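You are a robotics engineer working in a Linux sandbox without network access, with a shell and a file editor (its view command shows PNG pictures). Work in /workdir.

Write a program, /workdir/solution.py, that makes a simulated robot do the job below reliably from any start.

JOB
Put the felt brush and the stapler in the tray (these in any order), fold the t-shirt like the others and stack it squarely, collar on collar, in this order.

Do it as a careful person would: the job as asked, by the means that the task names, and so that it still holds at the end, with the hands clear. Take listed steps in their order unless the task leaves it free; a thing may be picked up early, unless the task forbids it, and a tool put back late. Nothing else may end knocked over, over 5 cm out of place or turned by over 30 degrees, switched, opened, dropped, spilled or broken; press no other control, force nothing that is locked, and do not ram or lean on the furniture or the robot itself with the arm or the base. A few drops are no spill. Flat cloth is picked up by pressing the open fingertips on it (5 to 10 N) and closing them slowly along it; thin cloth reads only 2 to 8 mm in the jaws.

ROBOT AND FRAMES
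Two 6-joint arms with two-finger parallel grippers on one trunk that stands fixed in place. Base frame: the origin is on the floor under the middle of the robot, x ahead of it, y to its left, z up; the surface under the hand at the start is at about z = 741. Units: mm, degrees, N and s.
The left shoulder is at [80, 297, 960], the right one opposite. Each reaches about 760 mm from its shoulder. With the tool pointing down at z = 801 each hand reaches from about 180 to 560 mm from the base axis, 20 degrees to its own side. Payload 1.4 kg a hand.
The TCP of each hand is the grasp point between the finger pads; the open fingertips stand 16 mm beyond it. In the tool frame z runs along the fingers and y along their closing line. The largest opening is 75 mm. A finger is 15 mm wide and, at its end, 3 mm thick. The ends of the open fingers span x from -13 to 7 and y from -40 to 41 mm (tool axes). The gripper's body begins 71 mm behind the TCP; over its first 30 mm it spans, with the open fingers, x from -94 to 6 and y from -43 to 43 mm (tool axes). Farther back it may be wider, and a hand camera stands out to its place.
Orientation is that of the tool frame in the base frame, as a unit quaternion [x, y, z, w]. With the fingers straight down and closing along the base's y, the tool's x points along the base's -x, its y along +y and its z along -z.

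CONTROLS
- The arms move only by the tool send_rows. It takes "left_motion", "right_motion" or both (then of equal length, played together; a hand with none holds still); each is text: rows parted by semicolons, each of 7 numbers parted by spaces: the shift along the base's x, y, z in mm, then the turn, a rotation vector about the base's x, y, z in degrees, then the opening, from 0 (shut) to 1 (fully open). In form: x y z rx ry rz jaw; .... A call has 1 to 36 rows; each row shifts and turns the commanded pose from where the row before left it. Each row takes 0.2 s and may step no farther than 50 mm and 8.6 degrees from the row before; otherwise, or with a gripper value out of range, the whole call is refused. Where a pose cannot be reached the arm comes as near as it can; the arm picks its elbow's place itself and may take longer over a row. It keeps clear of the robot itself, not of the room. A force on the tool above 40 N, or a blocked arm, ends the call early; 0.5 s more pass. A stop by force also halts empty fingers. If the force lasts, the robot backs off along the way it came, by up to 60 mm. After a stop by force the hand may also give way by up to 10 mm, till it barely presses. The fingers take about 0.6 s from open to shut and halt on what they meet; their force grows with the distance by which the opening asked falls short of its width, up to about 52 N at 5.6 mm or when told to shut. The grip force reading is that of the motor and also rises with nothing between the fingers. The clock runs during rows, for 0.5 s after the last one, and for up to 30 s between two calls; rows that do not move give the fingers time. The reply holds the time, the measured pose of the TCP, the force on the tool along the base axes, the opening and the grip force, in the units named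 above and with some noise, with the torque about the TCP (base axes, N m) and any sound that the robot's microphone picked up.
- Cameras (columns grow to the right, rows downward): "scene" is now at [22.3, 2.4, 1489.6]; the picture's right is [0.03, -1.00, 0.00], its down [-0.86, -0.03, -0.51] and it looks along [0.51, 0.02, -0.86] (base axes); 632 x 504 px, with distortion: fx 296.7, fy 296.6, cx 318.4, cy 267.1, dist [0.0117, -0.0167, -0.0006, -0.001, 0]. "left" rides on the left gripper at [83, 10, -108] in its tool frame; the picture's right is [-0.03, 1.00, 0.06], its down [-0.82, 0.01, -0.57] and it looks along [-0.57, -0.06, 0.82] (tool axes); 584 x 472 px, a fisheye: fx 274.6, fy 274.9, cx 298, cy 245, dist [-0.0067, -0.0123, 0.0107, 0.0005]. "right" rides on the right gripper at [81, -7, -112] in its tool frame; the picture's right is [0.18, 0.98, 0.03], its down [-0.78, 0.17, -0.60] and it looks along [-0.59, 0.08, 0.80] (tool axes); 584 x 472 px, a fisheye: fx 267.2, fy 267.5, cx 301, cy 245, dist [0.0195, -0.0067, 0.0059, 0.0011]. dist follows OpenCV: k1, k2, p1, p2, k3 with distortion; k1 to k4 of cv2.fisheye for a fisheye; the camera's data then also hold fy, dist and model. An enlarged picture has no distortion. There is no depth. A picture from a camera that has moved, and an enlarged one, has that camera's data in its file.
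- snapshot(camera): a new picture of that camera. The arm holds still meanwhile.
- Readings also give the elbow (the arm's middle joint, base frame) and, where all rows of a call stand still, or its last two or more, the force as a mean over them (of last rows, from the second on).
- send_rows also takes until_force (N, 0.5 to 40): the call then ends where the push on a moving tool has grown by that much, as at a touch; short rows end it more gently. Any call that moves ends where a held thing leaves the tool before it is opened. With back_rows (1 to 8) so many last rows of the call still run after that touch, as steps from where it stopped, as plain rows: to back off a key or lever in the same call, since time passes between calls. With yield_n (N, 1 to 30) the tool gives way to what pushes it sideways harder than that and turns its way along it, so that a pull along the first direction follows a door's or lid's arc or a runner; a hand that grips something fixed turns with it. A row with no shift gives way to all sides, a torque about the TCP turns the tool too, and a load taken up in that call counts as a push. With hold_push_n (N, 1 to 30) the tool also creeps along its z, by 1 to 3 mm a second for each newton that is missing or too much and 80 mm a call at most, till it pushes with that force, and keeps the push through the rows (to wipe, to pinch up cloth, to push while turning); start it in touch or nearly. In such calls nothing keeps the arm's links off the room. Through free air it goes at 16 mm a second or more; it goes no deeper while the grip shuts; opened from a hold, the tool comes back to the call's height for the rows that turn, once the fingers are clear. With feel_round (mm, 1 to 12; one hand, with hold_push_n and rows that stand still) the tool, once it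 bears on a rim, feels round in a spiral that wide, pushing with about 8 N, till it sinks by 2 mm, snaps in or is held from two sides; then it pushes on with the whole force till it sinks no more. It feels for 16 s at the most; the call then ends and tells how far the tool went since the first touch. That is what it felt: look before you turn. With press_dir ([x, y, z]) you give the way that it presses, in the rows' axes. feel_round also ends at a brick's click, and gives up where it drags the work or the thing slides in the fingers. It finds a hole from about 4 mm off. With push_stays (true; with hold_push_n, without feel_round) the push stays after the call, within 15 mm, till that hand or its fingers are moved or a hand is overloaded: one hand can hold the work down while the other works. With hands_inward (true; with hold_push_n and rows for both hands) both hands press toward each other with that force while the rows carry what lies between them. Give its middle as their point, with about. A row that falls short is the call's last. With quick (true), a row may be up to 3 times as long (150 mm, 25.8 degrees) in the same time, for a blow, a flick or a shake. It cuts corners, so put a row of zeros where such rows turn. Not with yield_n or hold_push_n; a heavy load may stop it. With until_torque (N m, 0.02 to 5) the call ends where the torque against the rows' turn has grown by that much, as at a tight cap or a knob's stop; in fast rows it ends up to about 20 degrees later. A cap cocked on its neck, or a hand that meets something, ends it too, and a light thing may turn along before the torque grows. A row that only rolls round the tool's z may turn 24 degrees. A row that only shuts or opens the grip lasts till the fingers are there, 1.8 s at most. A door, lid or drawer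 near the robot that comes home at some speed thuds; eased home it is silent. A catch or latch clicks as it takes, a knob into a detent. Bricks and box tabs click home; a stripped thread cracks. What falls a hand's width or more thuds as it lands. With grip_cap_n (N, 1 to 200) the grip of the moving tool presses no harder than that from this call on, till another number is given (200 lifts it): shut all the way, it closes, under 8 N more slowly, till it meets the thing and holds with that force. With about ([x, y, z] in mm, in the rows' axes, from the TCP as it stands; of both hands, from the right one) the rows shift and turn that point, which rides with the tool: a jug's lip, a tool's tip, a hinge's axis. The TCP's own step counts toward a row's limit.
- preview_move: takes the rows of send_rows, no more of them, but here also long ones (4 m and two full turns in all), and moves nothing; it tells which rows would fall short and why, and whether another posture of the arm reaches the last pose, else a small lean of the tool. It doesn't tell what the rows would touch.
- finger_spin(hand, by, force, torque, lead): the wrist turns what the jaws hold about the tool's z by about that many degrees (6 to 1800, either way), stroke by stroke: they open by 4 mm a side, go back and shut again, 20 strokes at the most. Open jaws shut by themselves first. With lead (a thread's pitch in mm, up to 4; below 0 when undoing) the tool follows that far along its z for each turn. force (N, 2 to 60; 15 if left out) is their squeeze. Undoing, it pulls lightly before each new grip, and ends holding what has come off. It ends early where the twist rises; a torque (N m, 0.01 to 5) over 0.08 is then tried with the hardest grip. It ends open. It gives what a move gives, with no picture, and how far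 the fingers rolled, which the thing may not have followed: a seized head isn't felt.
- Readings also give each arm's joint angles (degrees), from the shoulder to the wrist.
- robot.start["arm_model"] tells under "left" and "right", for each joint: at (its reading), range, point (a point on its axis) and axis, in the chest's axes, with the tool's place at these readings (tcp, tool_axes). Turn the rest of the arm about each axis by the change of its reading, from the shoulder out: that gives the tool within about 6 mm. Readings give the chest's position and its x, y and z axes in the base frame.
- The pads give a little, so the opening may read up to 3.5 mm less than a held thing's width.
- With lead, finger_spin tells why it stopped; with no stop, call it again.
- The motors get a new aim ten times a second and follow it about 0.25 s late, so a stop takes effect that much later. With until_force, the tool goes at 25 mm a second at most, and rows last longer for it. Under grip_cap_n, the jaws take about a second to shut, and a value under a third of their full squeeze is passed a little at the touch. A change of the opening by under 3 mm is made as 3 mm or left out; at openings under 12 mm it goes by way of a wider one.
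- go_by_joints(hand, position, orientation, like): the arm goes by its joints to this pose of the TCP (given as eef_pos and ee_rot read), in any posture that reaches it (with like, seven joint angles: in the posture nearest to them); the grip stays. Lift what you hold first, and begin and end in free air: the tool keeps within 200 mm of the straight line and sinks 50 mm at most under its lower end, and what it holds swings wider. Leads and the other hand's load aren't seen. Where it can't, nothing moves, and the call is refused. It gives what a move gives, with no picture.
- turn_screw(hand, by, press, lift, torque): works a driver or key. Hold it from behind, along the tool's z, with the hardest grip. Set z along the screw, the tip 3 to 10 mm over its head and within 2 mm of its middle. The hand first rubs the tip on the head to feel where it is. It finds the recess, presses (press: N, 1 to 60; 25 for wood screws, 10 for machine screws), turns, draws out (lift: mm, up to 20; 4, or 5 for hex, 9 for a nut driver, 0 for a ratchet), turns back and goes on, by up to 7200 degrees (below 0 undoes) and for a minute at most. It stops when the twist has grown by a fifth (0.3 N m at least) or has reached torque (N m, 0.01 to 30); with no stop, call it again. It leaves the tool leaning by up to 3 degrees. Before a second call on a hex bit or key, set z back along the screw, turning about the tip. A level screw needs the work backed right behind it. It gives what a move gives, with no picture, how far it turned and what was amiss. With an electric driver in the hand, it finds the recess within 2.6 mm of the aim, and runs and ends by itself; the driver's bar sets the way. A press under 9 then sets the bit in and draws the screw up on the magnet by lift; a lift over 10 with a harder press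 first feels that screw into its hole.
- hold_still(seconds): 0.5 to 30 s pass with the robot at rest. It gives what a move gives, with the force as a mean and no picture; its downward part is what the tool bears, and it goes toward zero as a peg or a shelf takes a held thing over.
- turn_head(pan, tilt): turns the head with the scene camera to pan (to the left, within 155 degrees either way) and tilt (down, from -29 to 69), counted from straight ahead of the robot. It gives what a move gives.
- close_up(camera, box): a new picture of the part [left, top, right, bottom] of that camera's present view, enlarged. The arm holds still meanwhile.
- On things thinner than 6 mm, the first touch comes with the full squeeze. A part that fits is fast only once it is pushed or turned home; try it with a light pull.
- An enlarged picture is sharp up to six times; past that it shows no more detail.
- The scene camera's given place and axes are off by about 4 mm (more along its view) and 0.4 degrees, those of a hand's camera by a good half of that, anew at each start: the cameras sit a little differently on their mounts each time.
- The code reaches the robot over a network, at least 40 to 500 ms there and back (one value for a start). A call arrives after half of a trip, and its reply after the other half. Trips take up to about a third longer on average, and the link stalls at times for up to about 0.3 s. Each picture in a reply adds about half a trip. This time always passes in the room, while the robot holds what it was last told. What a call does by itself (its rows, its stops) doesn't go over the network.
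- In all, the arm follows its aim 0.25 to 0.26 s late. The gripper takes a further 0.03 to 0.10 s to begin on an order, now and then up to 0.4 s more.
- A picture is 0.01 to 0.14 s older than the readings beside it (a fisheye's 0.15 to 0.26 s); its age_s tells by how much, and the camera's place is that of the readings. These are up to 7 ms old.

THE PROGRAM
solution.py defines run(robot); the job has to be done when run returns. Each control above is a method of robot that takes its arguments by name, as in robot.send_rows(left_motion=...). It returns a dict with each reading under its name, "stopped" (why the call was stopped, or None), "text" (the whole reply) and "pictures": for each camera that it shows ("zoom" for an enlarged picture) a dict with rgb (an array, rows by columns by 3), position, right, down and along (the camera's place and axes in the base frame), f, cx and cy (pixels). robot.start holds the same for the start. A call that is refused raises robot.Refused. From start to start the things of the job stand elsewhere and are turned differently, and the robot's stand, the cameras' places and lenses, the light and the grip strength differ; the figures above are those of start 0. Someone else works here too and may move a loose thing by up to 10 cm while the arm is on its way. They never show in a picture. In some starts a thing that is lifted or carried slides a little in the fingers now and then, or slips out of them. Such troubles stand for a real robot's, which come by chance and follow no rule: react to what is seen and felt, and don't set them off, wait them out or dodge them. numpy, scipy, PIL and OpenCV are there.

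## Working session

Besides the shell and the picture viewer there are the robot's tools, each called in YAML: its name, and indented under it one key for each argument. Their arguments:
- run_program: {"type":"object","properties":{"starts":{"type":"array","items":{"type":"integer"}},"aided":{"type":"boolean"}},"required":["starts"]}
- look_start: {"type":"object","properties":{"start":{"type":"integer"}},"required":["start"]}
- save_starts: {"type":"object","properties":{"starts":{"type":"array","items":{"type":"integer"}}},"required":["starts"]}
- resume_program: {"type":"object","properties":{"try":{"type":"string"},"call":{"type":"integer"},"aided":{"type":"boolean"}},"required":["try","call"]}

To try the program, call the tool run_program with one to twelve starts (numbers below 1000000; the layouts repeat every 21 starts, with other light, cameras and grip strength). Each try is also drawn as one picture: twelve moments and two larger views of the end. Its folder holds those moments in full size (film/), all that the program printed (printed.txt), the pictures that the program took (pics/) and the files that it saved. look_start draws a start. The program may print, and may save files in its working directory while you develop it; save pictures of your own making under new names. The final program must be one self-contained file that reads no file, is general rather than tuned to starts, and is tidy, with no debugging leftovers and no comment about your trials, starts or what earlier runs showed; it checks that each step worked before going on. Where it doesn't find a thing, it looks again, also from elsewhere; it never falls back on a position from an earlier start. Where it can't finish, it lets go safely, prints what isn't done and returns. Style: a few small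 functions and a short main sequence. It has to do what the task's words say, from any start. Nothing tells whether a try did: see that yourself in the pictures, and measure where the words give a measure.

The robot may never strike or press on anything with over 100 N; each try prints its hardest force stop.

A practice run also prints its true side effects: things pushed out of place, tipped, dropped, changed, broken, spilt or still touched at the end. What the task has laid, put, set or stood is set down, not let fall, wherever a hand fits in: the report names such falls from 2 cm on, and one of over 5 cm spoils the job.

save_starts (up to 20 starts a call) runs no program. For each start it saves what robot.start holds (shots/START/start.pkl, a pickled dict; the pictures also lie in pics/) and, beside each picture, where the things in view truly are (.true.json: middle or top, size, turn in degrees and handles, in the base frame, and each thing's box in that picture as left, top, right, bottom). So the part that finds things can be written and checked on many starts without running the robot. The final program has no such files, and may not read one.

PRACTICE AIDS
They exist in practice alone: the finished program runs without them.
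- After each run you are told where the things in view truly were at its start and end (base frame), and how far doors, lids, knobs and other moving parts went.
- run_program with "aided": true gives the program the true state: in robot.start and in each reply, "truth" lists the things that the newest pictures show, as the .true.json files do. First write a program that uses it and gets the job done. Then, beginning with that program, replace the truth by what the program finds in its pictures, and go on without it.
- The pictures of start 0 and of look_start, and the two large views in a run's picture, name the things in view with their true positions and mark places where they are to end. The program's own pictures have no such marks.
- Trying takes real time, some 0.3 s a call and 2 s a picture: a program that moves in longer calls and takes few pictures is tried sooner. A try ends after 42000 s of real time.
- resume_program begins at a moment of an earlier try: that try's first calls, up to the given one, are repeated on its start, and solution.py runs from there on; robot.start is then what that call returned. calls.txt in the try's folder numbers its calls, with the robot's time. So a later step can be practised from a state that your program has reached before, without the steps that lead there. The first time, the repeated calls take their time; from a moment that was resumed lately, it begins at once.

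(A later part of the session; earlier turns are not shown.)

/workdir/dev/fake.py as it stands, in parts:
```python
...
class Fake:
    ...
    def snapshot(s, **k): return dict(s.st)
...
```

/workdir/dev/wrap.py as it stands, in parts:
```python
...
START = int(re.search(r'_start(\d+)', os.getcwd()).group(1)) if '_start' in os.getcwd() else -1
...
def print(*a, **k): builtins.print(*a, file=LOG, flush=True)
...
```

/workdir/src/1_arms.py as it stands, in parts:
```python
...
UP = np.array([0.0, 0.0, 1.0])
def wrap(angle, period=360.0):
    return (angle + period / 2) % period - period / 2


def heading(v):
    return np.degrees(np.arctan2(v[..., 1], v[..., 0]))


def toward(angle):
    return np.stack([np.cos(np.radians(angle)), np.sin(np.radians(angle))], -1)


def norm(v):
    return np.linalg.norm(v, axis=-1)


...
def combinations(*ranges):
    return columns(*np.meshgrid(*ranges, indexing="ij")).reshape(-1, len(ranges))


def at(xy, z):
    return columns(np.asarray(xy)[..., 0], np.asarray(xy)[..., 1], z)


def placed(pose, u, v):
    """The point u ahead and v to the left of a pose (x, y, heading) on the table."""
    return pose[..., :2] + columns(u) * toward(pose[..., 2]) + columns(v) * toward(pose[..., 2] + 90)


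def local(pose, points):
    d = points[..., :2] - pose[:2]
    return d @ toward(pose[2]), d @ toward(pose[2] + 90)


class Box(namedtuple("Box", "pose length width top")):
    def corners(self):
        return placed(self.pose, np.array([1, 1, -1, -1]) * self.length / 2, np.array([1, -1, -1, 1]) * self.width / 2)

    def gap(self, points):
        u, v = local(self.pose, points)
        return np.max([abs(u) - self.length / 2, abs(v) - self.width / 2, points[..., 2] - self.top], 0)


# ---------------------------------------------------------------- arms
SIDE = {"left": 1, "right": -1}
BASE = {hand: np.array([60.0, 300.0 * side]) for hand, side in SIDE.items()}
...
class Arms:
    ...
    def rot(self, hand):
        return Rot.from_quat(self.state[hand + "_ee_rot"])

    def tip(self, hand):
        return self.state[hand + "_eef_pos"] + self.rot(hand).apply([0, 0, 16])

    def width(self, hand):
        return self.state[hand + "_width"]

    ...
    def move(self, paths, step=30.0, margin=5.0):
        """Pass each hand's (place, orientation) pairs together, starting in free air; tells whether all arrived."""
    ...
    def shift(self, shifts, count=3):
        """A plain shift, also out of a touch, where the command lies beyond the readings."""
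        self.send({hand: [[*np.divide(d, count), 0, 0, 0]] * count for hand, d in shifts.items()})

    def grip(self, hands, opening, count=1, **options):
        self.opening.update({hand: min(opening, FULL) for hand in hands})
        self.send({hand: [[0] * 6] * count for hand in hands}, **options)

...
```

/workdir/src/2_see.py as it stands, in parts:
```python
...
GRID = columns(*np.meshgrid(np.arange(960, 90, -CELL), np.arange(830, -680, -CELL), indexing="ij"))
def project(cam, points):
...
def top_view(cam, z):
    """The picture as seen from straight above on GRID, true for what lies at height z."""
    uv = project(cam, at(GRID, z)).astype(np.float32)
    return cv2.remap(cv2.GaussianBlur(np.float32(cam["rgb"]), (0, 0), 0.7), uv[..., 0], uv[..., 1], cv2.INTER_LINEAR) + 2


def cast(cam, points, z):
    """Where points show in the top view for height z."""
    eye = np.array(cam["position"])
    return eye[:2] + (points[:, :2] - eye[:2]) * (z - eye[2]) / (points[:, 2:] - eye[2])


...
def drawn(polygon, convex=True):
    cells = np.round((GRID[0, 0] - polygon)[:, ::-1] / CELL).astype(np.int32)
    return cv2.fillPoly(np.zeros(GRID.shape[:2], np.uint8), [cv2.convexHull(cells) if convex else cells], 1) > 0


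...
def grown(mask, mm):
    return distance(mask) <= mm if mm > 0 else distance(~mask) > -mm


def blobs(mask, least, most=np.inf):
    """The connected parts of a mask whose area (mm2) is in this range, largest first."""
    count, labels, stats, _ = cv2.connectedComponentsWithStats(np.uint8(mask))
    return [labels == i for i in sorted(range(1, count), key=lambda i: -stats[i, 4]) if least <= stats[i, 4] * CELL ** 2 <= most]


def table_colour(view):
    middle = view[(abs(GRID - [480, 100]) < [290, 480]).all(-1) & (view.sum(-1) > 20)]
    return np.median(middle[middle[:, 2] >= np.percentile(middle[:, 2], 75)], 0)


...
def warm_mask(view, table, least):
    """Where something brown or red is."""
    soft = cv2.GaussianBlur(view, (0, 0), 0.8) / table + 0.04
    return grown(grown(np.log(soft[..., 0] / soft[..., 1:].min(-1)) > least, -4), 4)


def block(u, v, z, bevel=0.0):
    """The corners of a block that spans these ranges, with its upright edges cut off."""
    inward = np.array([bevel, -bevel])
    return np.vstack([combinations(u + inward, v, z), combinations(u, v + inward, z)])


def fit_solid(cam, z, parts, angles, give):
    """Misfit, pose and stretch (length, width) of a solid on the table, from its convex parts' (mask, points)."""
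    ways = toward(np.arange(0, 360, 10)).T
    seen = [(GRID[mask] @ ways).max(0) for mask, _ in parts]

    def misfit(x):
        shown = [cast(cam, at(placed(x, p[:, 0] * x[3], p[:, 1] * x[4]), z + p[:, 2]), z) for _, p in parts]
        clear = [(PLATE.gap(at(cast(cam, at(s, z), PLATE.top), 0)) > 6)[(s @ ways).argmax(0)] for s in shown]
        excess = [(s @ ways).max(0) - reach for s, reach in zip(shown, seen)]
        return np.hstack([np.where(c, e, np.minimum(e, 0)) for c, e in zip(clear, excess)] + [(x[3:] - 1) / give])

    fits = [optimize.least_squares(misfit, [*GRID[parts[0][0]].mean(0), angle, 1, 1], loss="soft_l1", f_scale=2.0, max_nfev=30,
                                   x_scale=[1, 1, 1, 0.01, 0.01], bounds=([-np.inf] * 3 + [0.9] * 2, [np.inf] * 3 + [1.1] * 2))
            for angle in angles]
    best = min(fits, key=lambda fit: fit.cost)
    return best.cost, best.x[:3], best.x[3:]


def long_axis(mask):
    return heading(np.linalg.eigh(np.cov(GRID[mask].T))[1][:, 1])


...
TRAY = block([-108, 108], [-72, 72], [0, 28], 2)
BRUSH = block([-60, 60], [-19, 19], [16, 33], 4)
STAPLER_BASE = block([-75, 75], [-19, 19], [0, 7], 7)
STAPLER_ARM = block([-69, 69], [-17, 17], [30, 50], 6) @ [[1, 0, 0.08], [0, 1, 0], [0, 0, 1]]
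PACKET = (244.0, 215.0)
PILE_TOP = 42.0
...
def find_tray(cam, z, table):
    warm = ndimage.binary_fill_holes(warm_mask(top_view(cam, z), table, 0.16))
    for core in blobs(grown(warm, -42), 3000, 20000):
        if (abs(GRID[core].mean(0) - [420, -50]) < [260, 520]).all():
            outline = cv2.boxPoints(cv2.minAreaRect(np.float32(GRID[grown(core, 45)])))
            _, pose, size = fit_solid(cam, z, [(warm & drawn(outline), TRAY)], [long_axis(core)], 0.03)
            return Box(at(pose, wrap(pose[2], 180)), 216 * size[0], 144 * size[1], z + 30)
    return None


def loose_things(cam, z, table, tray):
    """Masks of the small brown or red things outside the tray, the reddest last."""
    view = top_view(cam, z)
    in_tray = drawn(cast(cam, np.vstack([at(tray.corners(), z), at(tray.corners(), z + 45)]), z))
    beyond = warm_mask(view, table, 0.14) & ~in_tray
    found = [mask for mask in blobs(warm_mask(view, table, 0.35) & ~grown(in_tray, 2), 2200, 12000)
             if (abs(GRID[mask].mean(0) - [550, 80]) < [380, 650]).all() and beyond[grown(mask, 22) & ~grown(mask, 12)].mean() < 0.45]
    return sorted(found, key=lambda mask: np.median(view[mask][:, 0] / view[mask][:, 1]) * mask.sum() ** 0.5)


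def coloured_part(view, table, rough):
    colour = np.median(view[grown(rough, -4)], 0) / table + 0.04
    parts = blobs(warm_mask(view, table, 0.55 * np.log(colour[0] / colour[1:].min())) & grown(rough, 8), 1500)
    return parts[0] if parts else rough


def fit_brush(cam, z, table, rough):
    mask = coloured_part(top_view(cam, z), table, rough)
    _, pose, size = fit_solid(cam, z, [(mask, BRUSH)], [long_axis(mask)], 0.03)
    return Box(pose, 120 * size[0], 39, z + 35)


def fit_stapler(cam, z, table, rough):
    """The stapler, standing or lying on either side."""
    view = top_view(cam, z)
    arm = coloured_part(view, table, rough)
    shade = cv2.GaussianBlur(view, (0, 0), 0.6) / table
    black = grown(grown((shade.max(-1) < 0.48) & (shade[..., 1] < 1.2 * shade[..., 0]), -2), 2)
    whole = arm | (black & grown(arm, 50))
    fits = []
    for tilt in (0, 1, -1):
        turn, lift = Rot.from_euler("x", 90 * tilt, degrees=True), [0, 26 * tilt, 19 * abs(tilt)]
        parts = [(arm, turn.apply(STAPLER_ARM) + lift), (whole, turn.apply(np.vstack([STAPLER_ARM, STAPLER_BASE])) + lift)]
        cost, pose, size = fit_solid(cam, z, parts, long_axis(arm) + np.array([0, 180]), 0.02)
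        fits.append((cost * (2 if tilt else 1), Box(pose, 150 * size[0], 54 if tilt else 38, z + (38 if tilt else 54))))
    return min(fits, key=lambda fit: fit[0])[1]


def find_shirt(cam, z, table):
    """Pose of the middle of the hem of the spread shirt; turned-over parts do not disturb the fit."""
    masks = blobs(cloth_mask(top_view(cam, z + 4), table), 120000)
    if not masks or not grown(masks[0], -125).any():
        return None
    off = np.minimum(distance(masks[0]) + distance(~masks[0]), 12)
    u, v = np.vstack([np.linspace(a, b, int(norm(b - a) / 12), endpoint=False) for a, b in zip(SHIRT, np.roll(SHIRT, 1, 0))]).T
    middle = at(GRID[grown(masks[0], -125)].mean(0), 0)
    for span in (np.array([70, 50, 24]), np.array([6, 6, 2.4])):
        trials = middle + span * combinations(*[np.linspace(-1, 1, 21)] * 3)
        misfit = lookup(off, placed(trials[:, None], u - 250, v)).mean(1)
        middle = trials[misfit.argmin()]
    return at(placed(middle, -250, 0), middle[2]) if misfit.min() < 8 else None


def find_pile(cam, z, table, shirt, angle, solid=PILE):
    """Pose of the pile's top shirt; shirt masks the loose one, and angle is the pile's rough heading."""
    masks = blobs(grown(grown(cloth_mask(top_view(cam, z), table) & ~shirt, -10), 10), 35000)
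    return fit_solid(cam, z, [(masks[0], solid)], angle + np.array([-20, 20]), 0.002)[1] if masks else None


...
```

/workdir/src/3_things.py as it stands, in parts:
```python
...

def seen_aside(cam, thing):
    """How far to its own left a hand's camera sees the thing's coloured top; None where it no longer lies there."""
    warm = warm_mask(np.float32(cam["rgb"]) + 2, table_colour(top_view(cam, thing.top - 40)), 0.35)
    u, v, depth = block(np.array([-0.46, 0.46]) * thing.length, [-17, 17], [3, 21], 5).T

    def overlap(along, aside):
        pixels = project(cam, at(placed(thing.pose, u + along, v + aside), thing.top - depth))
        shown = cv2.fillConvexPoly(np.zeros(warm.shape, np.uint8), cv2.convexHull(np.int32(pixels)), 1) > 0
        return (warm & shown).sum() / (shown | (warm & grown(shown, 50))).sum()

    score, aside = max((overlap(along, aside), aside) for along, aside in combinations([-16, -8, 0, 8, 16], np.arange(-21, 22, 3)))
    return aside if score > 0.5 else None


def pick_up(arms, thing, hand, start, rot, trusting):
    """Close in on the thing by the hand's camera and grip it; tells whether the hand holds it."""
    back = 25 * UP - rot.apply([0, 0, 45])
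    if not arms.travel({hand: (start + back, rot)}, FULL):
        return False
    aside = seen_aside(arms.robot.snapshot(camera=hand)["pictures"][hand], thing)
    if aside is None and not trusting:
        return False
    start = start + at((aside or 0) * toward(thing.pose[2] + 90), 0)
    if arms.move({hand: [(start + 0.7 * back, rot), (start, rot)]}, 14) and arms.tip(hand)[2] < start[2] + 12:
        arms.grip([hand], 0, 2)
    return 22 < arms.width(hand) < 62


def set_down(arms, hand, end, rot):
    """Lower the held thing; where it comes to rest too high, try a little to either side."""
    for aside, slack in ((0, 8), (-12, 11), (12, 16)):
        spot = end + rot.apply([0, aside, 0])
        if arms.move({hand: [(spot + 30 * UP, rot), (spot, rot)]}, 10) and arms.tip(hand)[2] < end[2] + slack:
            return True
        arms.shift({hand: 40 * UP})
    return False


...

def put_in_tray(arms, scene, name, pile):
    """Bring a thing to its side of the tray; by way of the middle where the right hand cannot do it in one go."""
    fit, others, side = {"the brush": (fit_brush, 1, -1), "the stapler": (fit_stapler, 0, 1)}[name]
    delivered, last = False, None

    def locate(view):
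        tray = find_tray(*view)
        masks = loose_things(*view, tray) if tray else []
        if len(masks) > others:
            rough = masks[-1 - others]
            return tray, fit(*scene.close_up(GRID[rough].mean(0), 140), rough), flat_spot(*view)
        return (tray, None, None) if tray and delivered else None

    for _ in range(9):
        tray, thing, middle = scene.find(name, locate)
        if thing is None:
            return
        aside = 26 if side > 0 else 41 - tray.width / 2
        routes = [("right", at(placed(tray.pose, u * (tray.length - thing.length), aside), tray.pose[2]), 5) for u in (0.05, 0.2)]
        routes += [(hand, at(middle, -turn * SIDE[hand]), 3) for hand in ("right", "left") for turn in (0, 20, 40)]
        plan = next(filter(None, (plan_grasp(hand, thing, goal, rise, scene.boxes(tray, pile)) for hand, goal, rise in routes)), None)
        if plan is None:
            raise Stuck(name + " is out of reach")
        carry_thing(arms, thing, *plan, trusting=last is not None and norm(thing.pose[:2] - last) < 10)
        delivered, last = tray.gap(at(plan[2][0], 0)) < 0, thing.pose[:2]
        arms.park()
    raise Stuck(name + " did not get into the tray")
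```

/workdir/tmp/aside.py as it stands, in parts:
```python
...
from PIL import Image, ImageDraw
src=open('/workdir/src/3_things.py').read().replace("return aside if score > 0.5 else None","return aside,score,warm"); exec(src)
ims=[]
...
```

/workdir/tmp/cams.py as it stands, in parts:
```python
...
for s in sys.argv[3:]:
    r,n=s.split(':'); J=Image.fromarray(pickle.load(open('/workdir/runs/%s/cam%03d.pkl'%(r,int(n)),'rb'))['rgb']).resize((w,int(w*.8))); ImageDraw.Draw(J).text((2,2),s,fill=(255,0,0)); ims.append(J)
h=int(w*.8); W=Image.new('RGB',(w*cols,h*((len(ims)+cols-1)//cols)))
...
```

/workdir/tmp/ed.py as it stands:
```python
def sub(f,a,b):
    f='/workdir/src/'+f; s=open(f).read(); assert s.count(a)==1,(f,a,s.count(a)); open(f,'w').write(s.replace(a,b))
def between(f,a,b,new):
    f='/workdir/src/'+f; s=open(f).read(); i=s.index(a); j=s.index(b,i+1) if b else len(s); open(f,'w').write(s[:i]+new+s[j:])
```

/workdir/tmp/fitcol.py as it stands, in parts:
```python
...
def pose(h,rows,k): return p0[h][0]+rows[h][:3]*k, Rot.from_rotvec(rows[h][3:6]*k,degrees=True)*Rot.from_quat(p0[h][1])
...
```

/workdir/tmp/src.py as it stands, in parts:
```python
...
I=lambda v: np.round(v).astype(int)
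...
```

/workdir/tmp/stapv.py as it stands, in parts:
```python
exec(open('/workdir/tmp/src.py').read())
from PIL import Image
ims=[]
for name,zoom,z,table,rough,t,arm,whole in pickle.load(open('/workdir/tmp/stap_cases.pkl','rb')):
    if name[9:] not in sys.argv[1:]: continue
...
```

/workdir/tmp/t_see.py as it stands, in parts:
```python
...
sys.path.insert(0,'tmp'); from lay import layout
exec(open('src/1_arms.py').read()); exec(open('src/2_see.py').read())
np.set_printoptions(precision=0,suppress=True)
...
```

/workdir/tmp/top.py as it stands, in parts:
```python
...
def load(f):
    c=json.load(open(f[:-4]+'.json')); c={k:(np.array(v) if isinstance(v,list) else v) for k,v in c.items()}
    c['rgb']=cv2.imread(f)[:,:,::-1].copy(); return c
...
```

```bash
cd /workdir && cat > tmp/e.py <<'E'
exec(open('/workdir/tmp/ed.py').read())
sub('1_arms.py','''class Box(namedtuple("Box", "pose length width top")):
''','''class Box(namedtuple("Box", "pose length width top coloured", defaults=[None])):
    """A thing on the table; coloured holds the corners of its brown or red part."""

''')
f='2_see.py'
between(f,"STAPLER_BASE =","PACKET =",'''STAPLER_BASE = block([-73, 73], [-18, 18], [0, 7], 7)
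STAPLER_ARM = np.array([(u, side * v, z) for side in (1.0, -1.0)
                        for u, v, z in ((-68, 14, 30), (-68, 9, 41), (0, 18, 39), (10, 15, 54), (66, 13, 55), (66, 13, 45))])
''')
between(f,"def fit_brush(","def find_shirt(",'''def fit_brush(cam, z, table, rough):
    mask = coloured_part(top_view(cam, z), table, rough)
    _, fit = fit_solid(cam, z, [(mask, BRUSH)], [long_axis(mask)], 0.03)
    return Box(fit[:3], 120 * fit[3], 39, z + 35, posed(BRUSH, fit, z))


def fit_stapler(cam, z, table, rough):
    """The stapler, standing or lying on either side."""
    view = top_view(cam, z)
    arm, shade = coloured_part(view, table, rough), cv2.GaussianBlur(view, (0, 0), 0.6) / table
    whole = arm | (grown(grown((shade.max(-1) < 0.48) & (shade[..., 1] < 1.2 * shade[..., 0]), -2), 2) & grown(arm, 70))
    whole &= blobs(whole | grown(arm, 16), 0)[0]
    fits = []
    for tilt in (0, 1, -1):
        top, base = (Rot.from_euler("x", 90 * tilt, degrees=True).apply(part) + [0, 24 * tilt, 18 * abs(tilt)] for part in (STAPLER_ARM, STAPLER_BASE))
        cost, fit = fit_solid(cam, z, [(arm, top), (whole, np.vstack([top, base]))], long_axis(arm) + np.array([0, 180]), 0.02)
        fits.append((cost * (1.5 if tilt else 1), Box(fit[:3], 150 * fit[3], 50 if tilt else 38, z + (37 if tilt else 54) * fit[3], posed(top, fit, z))))
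    return min(fits, key=lambda fit: fit[0])[1]


''')
sub(f,'''def fit_solid(cam, z, parts, angles, give):
    """Misfit, pose and stretch (length, width) of a solid on the table, from its convex parts' (mask, points)."""''','''def posed(points, fit, z):
    return at(placed(fit, *(points[:, :2] * fit[3:]).T), z + points[:, 2])


def fit_solid(cam, z, parts, angles, give):
    """Misfit and (x, y, heading, stretch along, stretch across) of a solid, from its convex parts' (mask, points)."""''')
sub(f,"cast(cam, at(placed(x, p[:, 0] * x[3], p[:, 1] * x[4]), z + p[:, 2]), z) for _, p in parts]","cast(cam, posed(points, x, z), z) for _, points in parts]")
sub(f,"return best.cost, best.x[:3], best.x[3:]","return best.cost, best.x")
sub(f,'''            _, pose, size = fit_solid(cam, z, [(warm & drawn(outline), TRAY)], [long_axis(core)], 0.03)
            return Box(at(pose, wrap(pose[2], 180)), 216 * size[0], 144 * size[1], z + 30)''','''            _, fit = fit_solid(cam, z, [(warm & drawn(outline), TRAY)], [long_axis(core)], 0.03)
            return Box(at(fit, wrap(fit[2], 180)), 216 * fit[3], 144 * fit[4], z + 30)''')
sub(f,"0.002)[1] if masks","0.002)[1][:3] if masks")
sub(f,"(abs(GRID[mask].mean(0) - [550, 80]) < [380, 650])","(abs(GRID[mask].mean(0) - [580, 80]) < [350, 650])")
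f='3_things.py'
between(f,"def seen_aside(","def pick_up(",'''def seen_offset(cam, thing):
    """How far aside and lower than expected a hand's camera sees the thing; None where it no longer lies there."""
    warm = warm_mask(np.float32(cam["rgb"]) + 2, table_colour(top_view(cam, thing.top - 40)), 0.35)[::2, ::2]
    axes = Rot.from_euler("z", thing.pose[2], degrees=True)

    def overlap(offset):
        pixels = np.int32(project(cam, thing.coloured + axes.apply(offset)) / 2)
        shown = cv2.fillConvexPoly(np.zeros(warm.shape, np.uint8), cv2.convexHull(pixels), 1) > 0
        return (warm & shown).sum() / (1 + (shown | (warm & grown(shown, 24))).sum()) - (norm(offset * [1, 0.5, 1]) / 60) ** 2

    best = np.zeros(3)
    for step in (8.0, 2.5):
        best = max(best + step * combinations([-1, 0, 1], np.arange(-3, 4), np.arange(-2, 3)), key=overlap)
    return axes.apply([0, best[1], min(best[2], 0)]) if overlap(best) > 0.45 else None


''')
sub(f,'''    aside = seen_aside(arms.robot.snapshot(camera=hand)["pictures"][hand], thing)
    if aside is None and not trusting:
        return False
    start = start + at((aside or 0) * toward(thing.pose[2] + 90), 0)
''','''    offset = seen_offset(arms.robot.snapshot(camera=hand)["pictures"][hand], thing)
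    if offset is not None:
        start = start + offset
    elif not trusting:
        return False
''')
sub(f,"mean(0), 140), rough)","mean(0), 160), rough)")
E
python3 tmp/e.py; sed -i 's/seen_aside/seen_offset/' dev/wrap.py; cat > tmp/stap2.py <<'E'
exec(open('/workdir/tmp/src.py').read())
exec(open('/workdir/src/2_see.py').read().replace("return min(fits, key=lambda fit: fit[0])[1]","return fits"))
exec(open('/workdir/src/3_things.py').read().replace("return axes.apply([0, best[1], min(best[2], 0)]) if overlap(best) > 0.45 else None","return best,overlap(best)"))
import os
R=[]
for name,zoom,z,table,rough,t,*_ in pickle.load(open('/workdir/tmp/stap_cases.pkl','rb'))[int(sys.argv[1]):62:2]:
    F=fit_stapler(zoom,z,table,rough); b=min(F,key=lambda f:f[0])[1]; p=np.array([*t['centre'][:2],wrap(t['yaw'],180)])
    r=(*local(p,b.pose),wrap(b.pose[2]-p[2],180),b.length-t['size'][0]); ratio=F[0][0]/min(F[1][0],F[2][0]); R.append(r)
    f='/workdir/runs/%s/cam%03d.pkl'%(name.split(':')[0],int(name.split(':')[1])+2); o=''
    if os.path.exists(f):
        cam=pickle.load(open(f,'rb'))
        if cam.get('model')=='fisheye': q,s=seen_offset(cam,b); o='%s %.2f'%(I(q),s)
    if p[0]>500 or ratio>0.5 or t['tilt']>10: print(name[9:],t['tilt'],'%.1f'%ratio,I(r),o,end=' | ')
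print(np.std(R,0))
E
python3 tmp/stap2.py 0 > tmp/o1 & python3 tmp/stap2.py 1 > tmp/o2; wait; cat tmp/o1 tmp/o2
```

```text
22:33 0 0.7 [-1  3  1  0] [-8  0  2] 0.82 | 29:36 0 0.0 [-11   2   0  -3] [-6 -2 -2] 0.75 | 30:36 0 0.3 [-2  7 -1 -1] [ 0 -8 -2] 0.88 | 33:34 0 0.2 [ 5 12 -1  0] [ 6 18  8] 0.79 | 35:37 0 0.0 [12  2  1  5] [-6 -2  6] 0.77 | 43:33 0 0.6 [-2  6  1 -1] [-6  5  8] 0.80 | 54:34 0 0.2 [ 3 -3  0 -1] [2 0 8] 0.82 | 66:33 0 0.5 [-2 -4  0 -5] [ -6  -8 -14] 0.77 | 66:49 91 0.9 [-9  3 -1 -7] [  6 -16 -16] 0.30 | 66:65 91 0.7 [-7  1  0 -7] [  6 -16 -18] 0.29 | 66:81 91 3.6 [-1 11  1 -7] [  2   2 -11] 0.72 | 66:101 91 16.3 [ 2 15  1 -6] [0 0 0] 0.87 | 105:35 0 0.1 [ 2 -1  0 -7] [-2  8 10] 0.90 | 107:33 0 0.0 [9 4 0 0] [ 6  8 -2] 0.83 | 108:33 0 0.5 [ 4 -6  1 -3] [ -2 -10  -8] 0.76 | 108:46 91 0.7 [ 5 -7  3 -7] [  2 -26 -18] 0.31 | 108:59 91 0.7 [ 6 -6  5 -7]  | 113:36 0 0.0 [13  8  1  1] [-10 -14  -8] 0.79 | 115:35 0 0.0 [-8  4  0 -5] [-2  0 -6] 0.84 | 119:37 0 0.0 [4 7 1 2] [-8 -8  8] 0.81 | 120:37 0 0.1 [-7 -9 -1 -6] [ 0 10  8] 0.86 | [5.88356282 5.96764221 1.08568508 3.2407177 ]
66:40 0 0.5 [-2 -4  0 -5] [ -8 -11 -14] 0.76 | 66:56 91 0.9 [-9  3 -1 -7] [  6 -16 -14] 0.28 | 66:74 91 3.6 [-1 11  1 -7] [  0   2 -11] 0.74 | 66:93 91 18.8 [ 2 15  1 -7] [2 0 2] 0.84 | 75:34 0 0.2 [ 7 -2  0 -2] [ 2  2 10] 0.84 | 87:41 0 0.5 [-5 11  1  0] [ -6   8 -11] 0.74 | 108:38 0 0.5 [ 4 -6  1 -4]  | 108:51 91 0.7 [ 5 -6  4 -7]  | 110:35 0 0.1 [-4  9  0  0] [-2 -8 10] 0.82 | 112:34 0 0.0 [-2 -6 -1  1] [10 -6 10] 0.78 | 120:48 2 0.0 [-5 -7 -1 -8] [-6 18 16] 0.76 | 122:36 0 0.1 [-7 -7  0 -6] [-2  6  2] 0.91 | 123:34 0 0.1 [-9  7  1 -6] [  2 -10   6] 0.77 | 125:35 0 0.1 [ 4  0  0 -1] [-6  2  0] 0.88 | 10:35 0 0.0 [-11   0   0  -4] [ 6  2 -8] 0.83 | 13:33 0 0.1 [ 9  7  0 -3] [-10  -8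  -6] 0.84 | 15:37 0 0.1 [ 6 -4 -1 -1] [-6  3  3] 0.84 | [5.5324573  5.86985095 0.85272792 3.00852284]
```

```bash
cd /workdir && for s in 87 22 43 33 54 75 29 30 35 39 66; do python3 - $s <<'E'
import sys,re
L=open('/workdir/runs/016_start%s/log.txt'%sys.argv[1]).read().split('\n'); o=sys.argv[1]+':'
for i,l in enumerate(L):
    if l.startswith('> set_down'):
        z=float(re.search(r'\[(.*?)\]',l).group(1).split()[2]); j=next(k for k in range(i,len(L)) if L[k].startswith('< set_down'))
        o+=' | '+l[12]+' '+' '.join('%+d(F%s)'%(float(re.search(r'\[(.*?)\]',m).group(1).split()[2])-z,re.search(r'F\[(.*?)\]',m).group(1).split()[2]) for m in L[i+1:j] if ' n3 ' not in m)
print(o)
E
done; sed -n '/put_in_tray (the brush/,/put_in_tray (the stapler/p' runs/016_start87/log.txt | grep "#" | cut -c1-170 | head -14;  sed -n '/#58 /,/#67 /p' runs/016_start87/log.txt | grep "#" | cut -c1-190
```

```text
87: | r +5(F6) | l +11(F2) +12(F2) +11(F2) | r +3(F-1)
22: | r +3(F-1) | l +2(F-1) | r +3(F-1)
43: | r +5(F2) | l +5(F0) | r +3(F-2)
33: | r +3(F1) | l +13(F2) +14(F2) +13(F1) | r +3(F0)
54: | r +2(F0) | l +8(F1) | r +2(F-1)
75: | r +1(F1) | l +8(F1) +9(F0) | r +3(F1)
29: | r +4(F0) | l +7(F-1) | r +12(F5) +11(F4) +12(F7)
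30: | r +3(F2) | l +3(F0) | r +3(F-2)
35: | r +2(F0) | l +2(F2) | r +0(F-1)
39: | r +3(F0)
66: | r +4(F2) | l +6(F0)
  #18 t-1.0 r30 snaps scene
  #19 t-1.0 r31 close scene
  #20 t39.2 r36 send_ | r n21 [550 -388 826] R(-106,-0,0) F[-3  0  0] w74.9 
  #21 t-1.0 r38 snaps right [T felt b [502 -368 766] y73]
  #22 t41.5 r39 send_ | r n6 [550 -383 758] R(-106,-0,0) F[1 0 1] w74.9 
  #23 t43.0 r41 send_ | r n2 [549 -383 755] R(-106,0,-0) F[-1  0  0] w0.0 
  #24 t44.5 r42 send_ | r n2 [549 -383 755] R(-106,0,0) F[0 0 0] w48.6 
  #25 t45.7 r43 send_ | r n3 [546 -381 825] R(-106,0,-1) F[-4  0 -2] w48.6 
  #26 t50.6 r46 send_ | r n21 [173 -561 947] R(-60,0,0) F[ 1 -2  1] w44.8 
  #27 t-1.0 r48 snaps scene [T felt b [474 -358 766] y71]
  #28 t-1.0 r49 close scene
  #29 t58.1 r54 send_ | r n25 [478 -361 830] R(70,0,-0) F[6 1 0] w74.9 
  #30 t-1.0 r55 snaps right
  #31 t60.5 r57 send_ | r n6 [475 -355 755] R(71,-0,0) F[0 0 2] w74.9 
  #58 t119.5 r197 send_ | r n18 [395 -80.4 847] R(5,0,0) F[0 1 1] w74.9 
  #59 t-1.0 r198 snaps right
  #60 t121.8 r199 send_ | r n6 [390 -71.4 775] R(5,0,0) F[0 0 1] w74.9 
  #61 t123.3 r207 send_ | r n2 [389 -72.7 774] R(5,-0,-0) F[-1  0  1] w33.2 
  #62 t124.5 r213 send_ | r n3 [389 -73.8 806] R(5,-1,-1) F[ 1  0 -2] w33.9 
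  #63 t125.7 r222 send_ | r n12 [390 -72.2 812] R(5,-1,-0) F[1 0 0] w0.0 stopped in row 1 (right hand): the held thing left the tool; the commanded pose is now the measured one
  #64 t127.0 r223 send_ | r n2 [390 -72.7 812] R(5,-1,-0) F[1 1 0] w47.6 
  #65 t128.2 r224 send_ | r n3 [390 -72.2 883] R(5,-1,-0) F[-4 -2 -3] w47.6 
  #66 t132.5 r227 send_ | r n18 [170 -558 949] R(-60,0,-0) F[ 0  2 -1] w44.4 
  #67 t-1.0 r228 snaps scene [T staple [387 -78.0 766] y6] [T t-shir [458 44.0 750] y90 top753]
```

```bash
cd /workdir && cat > tmp/e.py <<'E'
exec(open('/workdir/tmp/ed.py').read())
f='2_see.py'
sub(f,'''        fits.append((cost * (1.5 if tilt else 1), Box(''','''        doubt = 1.5 if tilt else max(whole.sum() / arm.sum() - 1, 1)
        fits.append((cost * doubt, Box(''')
f='3_things.py'
between(f,"def set_down(","def put_in_tray(",'''def set_down(arms, hand, end, rot, tray):
    """Lower the held thing; where it comes to rest too high in the tray, try a little to either side."""
    for aside, slack in [(0, 9), (-12, 9), (12, 9)] * int(tray.covers(end)) + [(0, 18)]:
        spot = end + rot.apply([0, aside, 0])
        if arms.move({hand: [(spot + 30 * UP, rot), (spot, rot)]}, 10) and arms.tip(hand)[2] < end[2] + slack:
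            return True
        arms.shift({hand: 40 * UP})
    return False


def carry_thing(arms, thing, tray, hand, take, put, trusting):
    """Take the thing and carry it to its goal, low but well over the tray's rim; where that fails it is brought back."""
    (start, rot), (end, end_rot) = take, put
    swung = BASE[hand] + (0.75 * norm(start[:2] - BASE[hand]) + 0.25 * norm(end[:2] - BASE[hand])) * toward(
        heading((start + end)[:2] / 2 - BASE[hand]))
    height = start[2] + (72 if tray.covers(end) else 46)
    way = [(at(p, height), r) for p, r in (take, (swung, Rot.concatenate([rot, end_rot]).mean()), put)]
    if pick_up(arms, thing, hand, start, rot, trusting):
        arms.shift({hand: 40 * UP})
        if not (arms.move({hand: way}, 28) and set_down(arms, hand, *put, tray)) and arms.width(hand) > 22:
            arms.move({hand: [*way[::-1], take]}, 20)
    arms.grip([hand], max(arms.width(hand), thing.width) + 10, 2)
    arms.shift({hand: 75 * UP})


''')
sub(f,"carry_thing(arms, thing, *plan,","carry_thing(arms, thing, tray, *plan,")
sub(f,"tray.gap(at(plan[2][0], 0)) < 0","tray.covers(plan[2][0])")
sub('1_arms.py','''points[..., 2] - self.top], 0)
''','''points[..., 2] - self.top], 0)

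    def covers(self, point):
        return self.gap(at(point, 0)) < 0
''')
E
python3 tmp/e.py; cat > dev/s_taut.py <<'E'


def stage(robot):
    global TAUT
    TAUT = [6, 11, 16][START // 21 % 3]
    print('TAUT', TAUT)
    _whole(robot)
_whole = run
E
./build.sh taut; python3 - <<'E'
for L,k in ((0,9),(7,10),(20,11),(18,9),(17,10),(3,11),(2,9),(8,10),(12,11),(9,9),(11,10),(4,11)): print(L+21*k,end=', ')
E
```

```text
961 solution.py
189, 217, 251, 207, 227, 234, 191, 218, 243, 198, 221, 235, 
```

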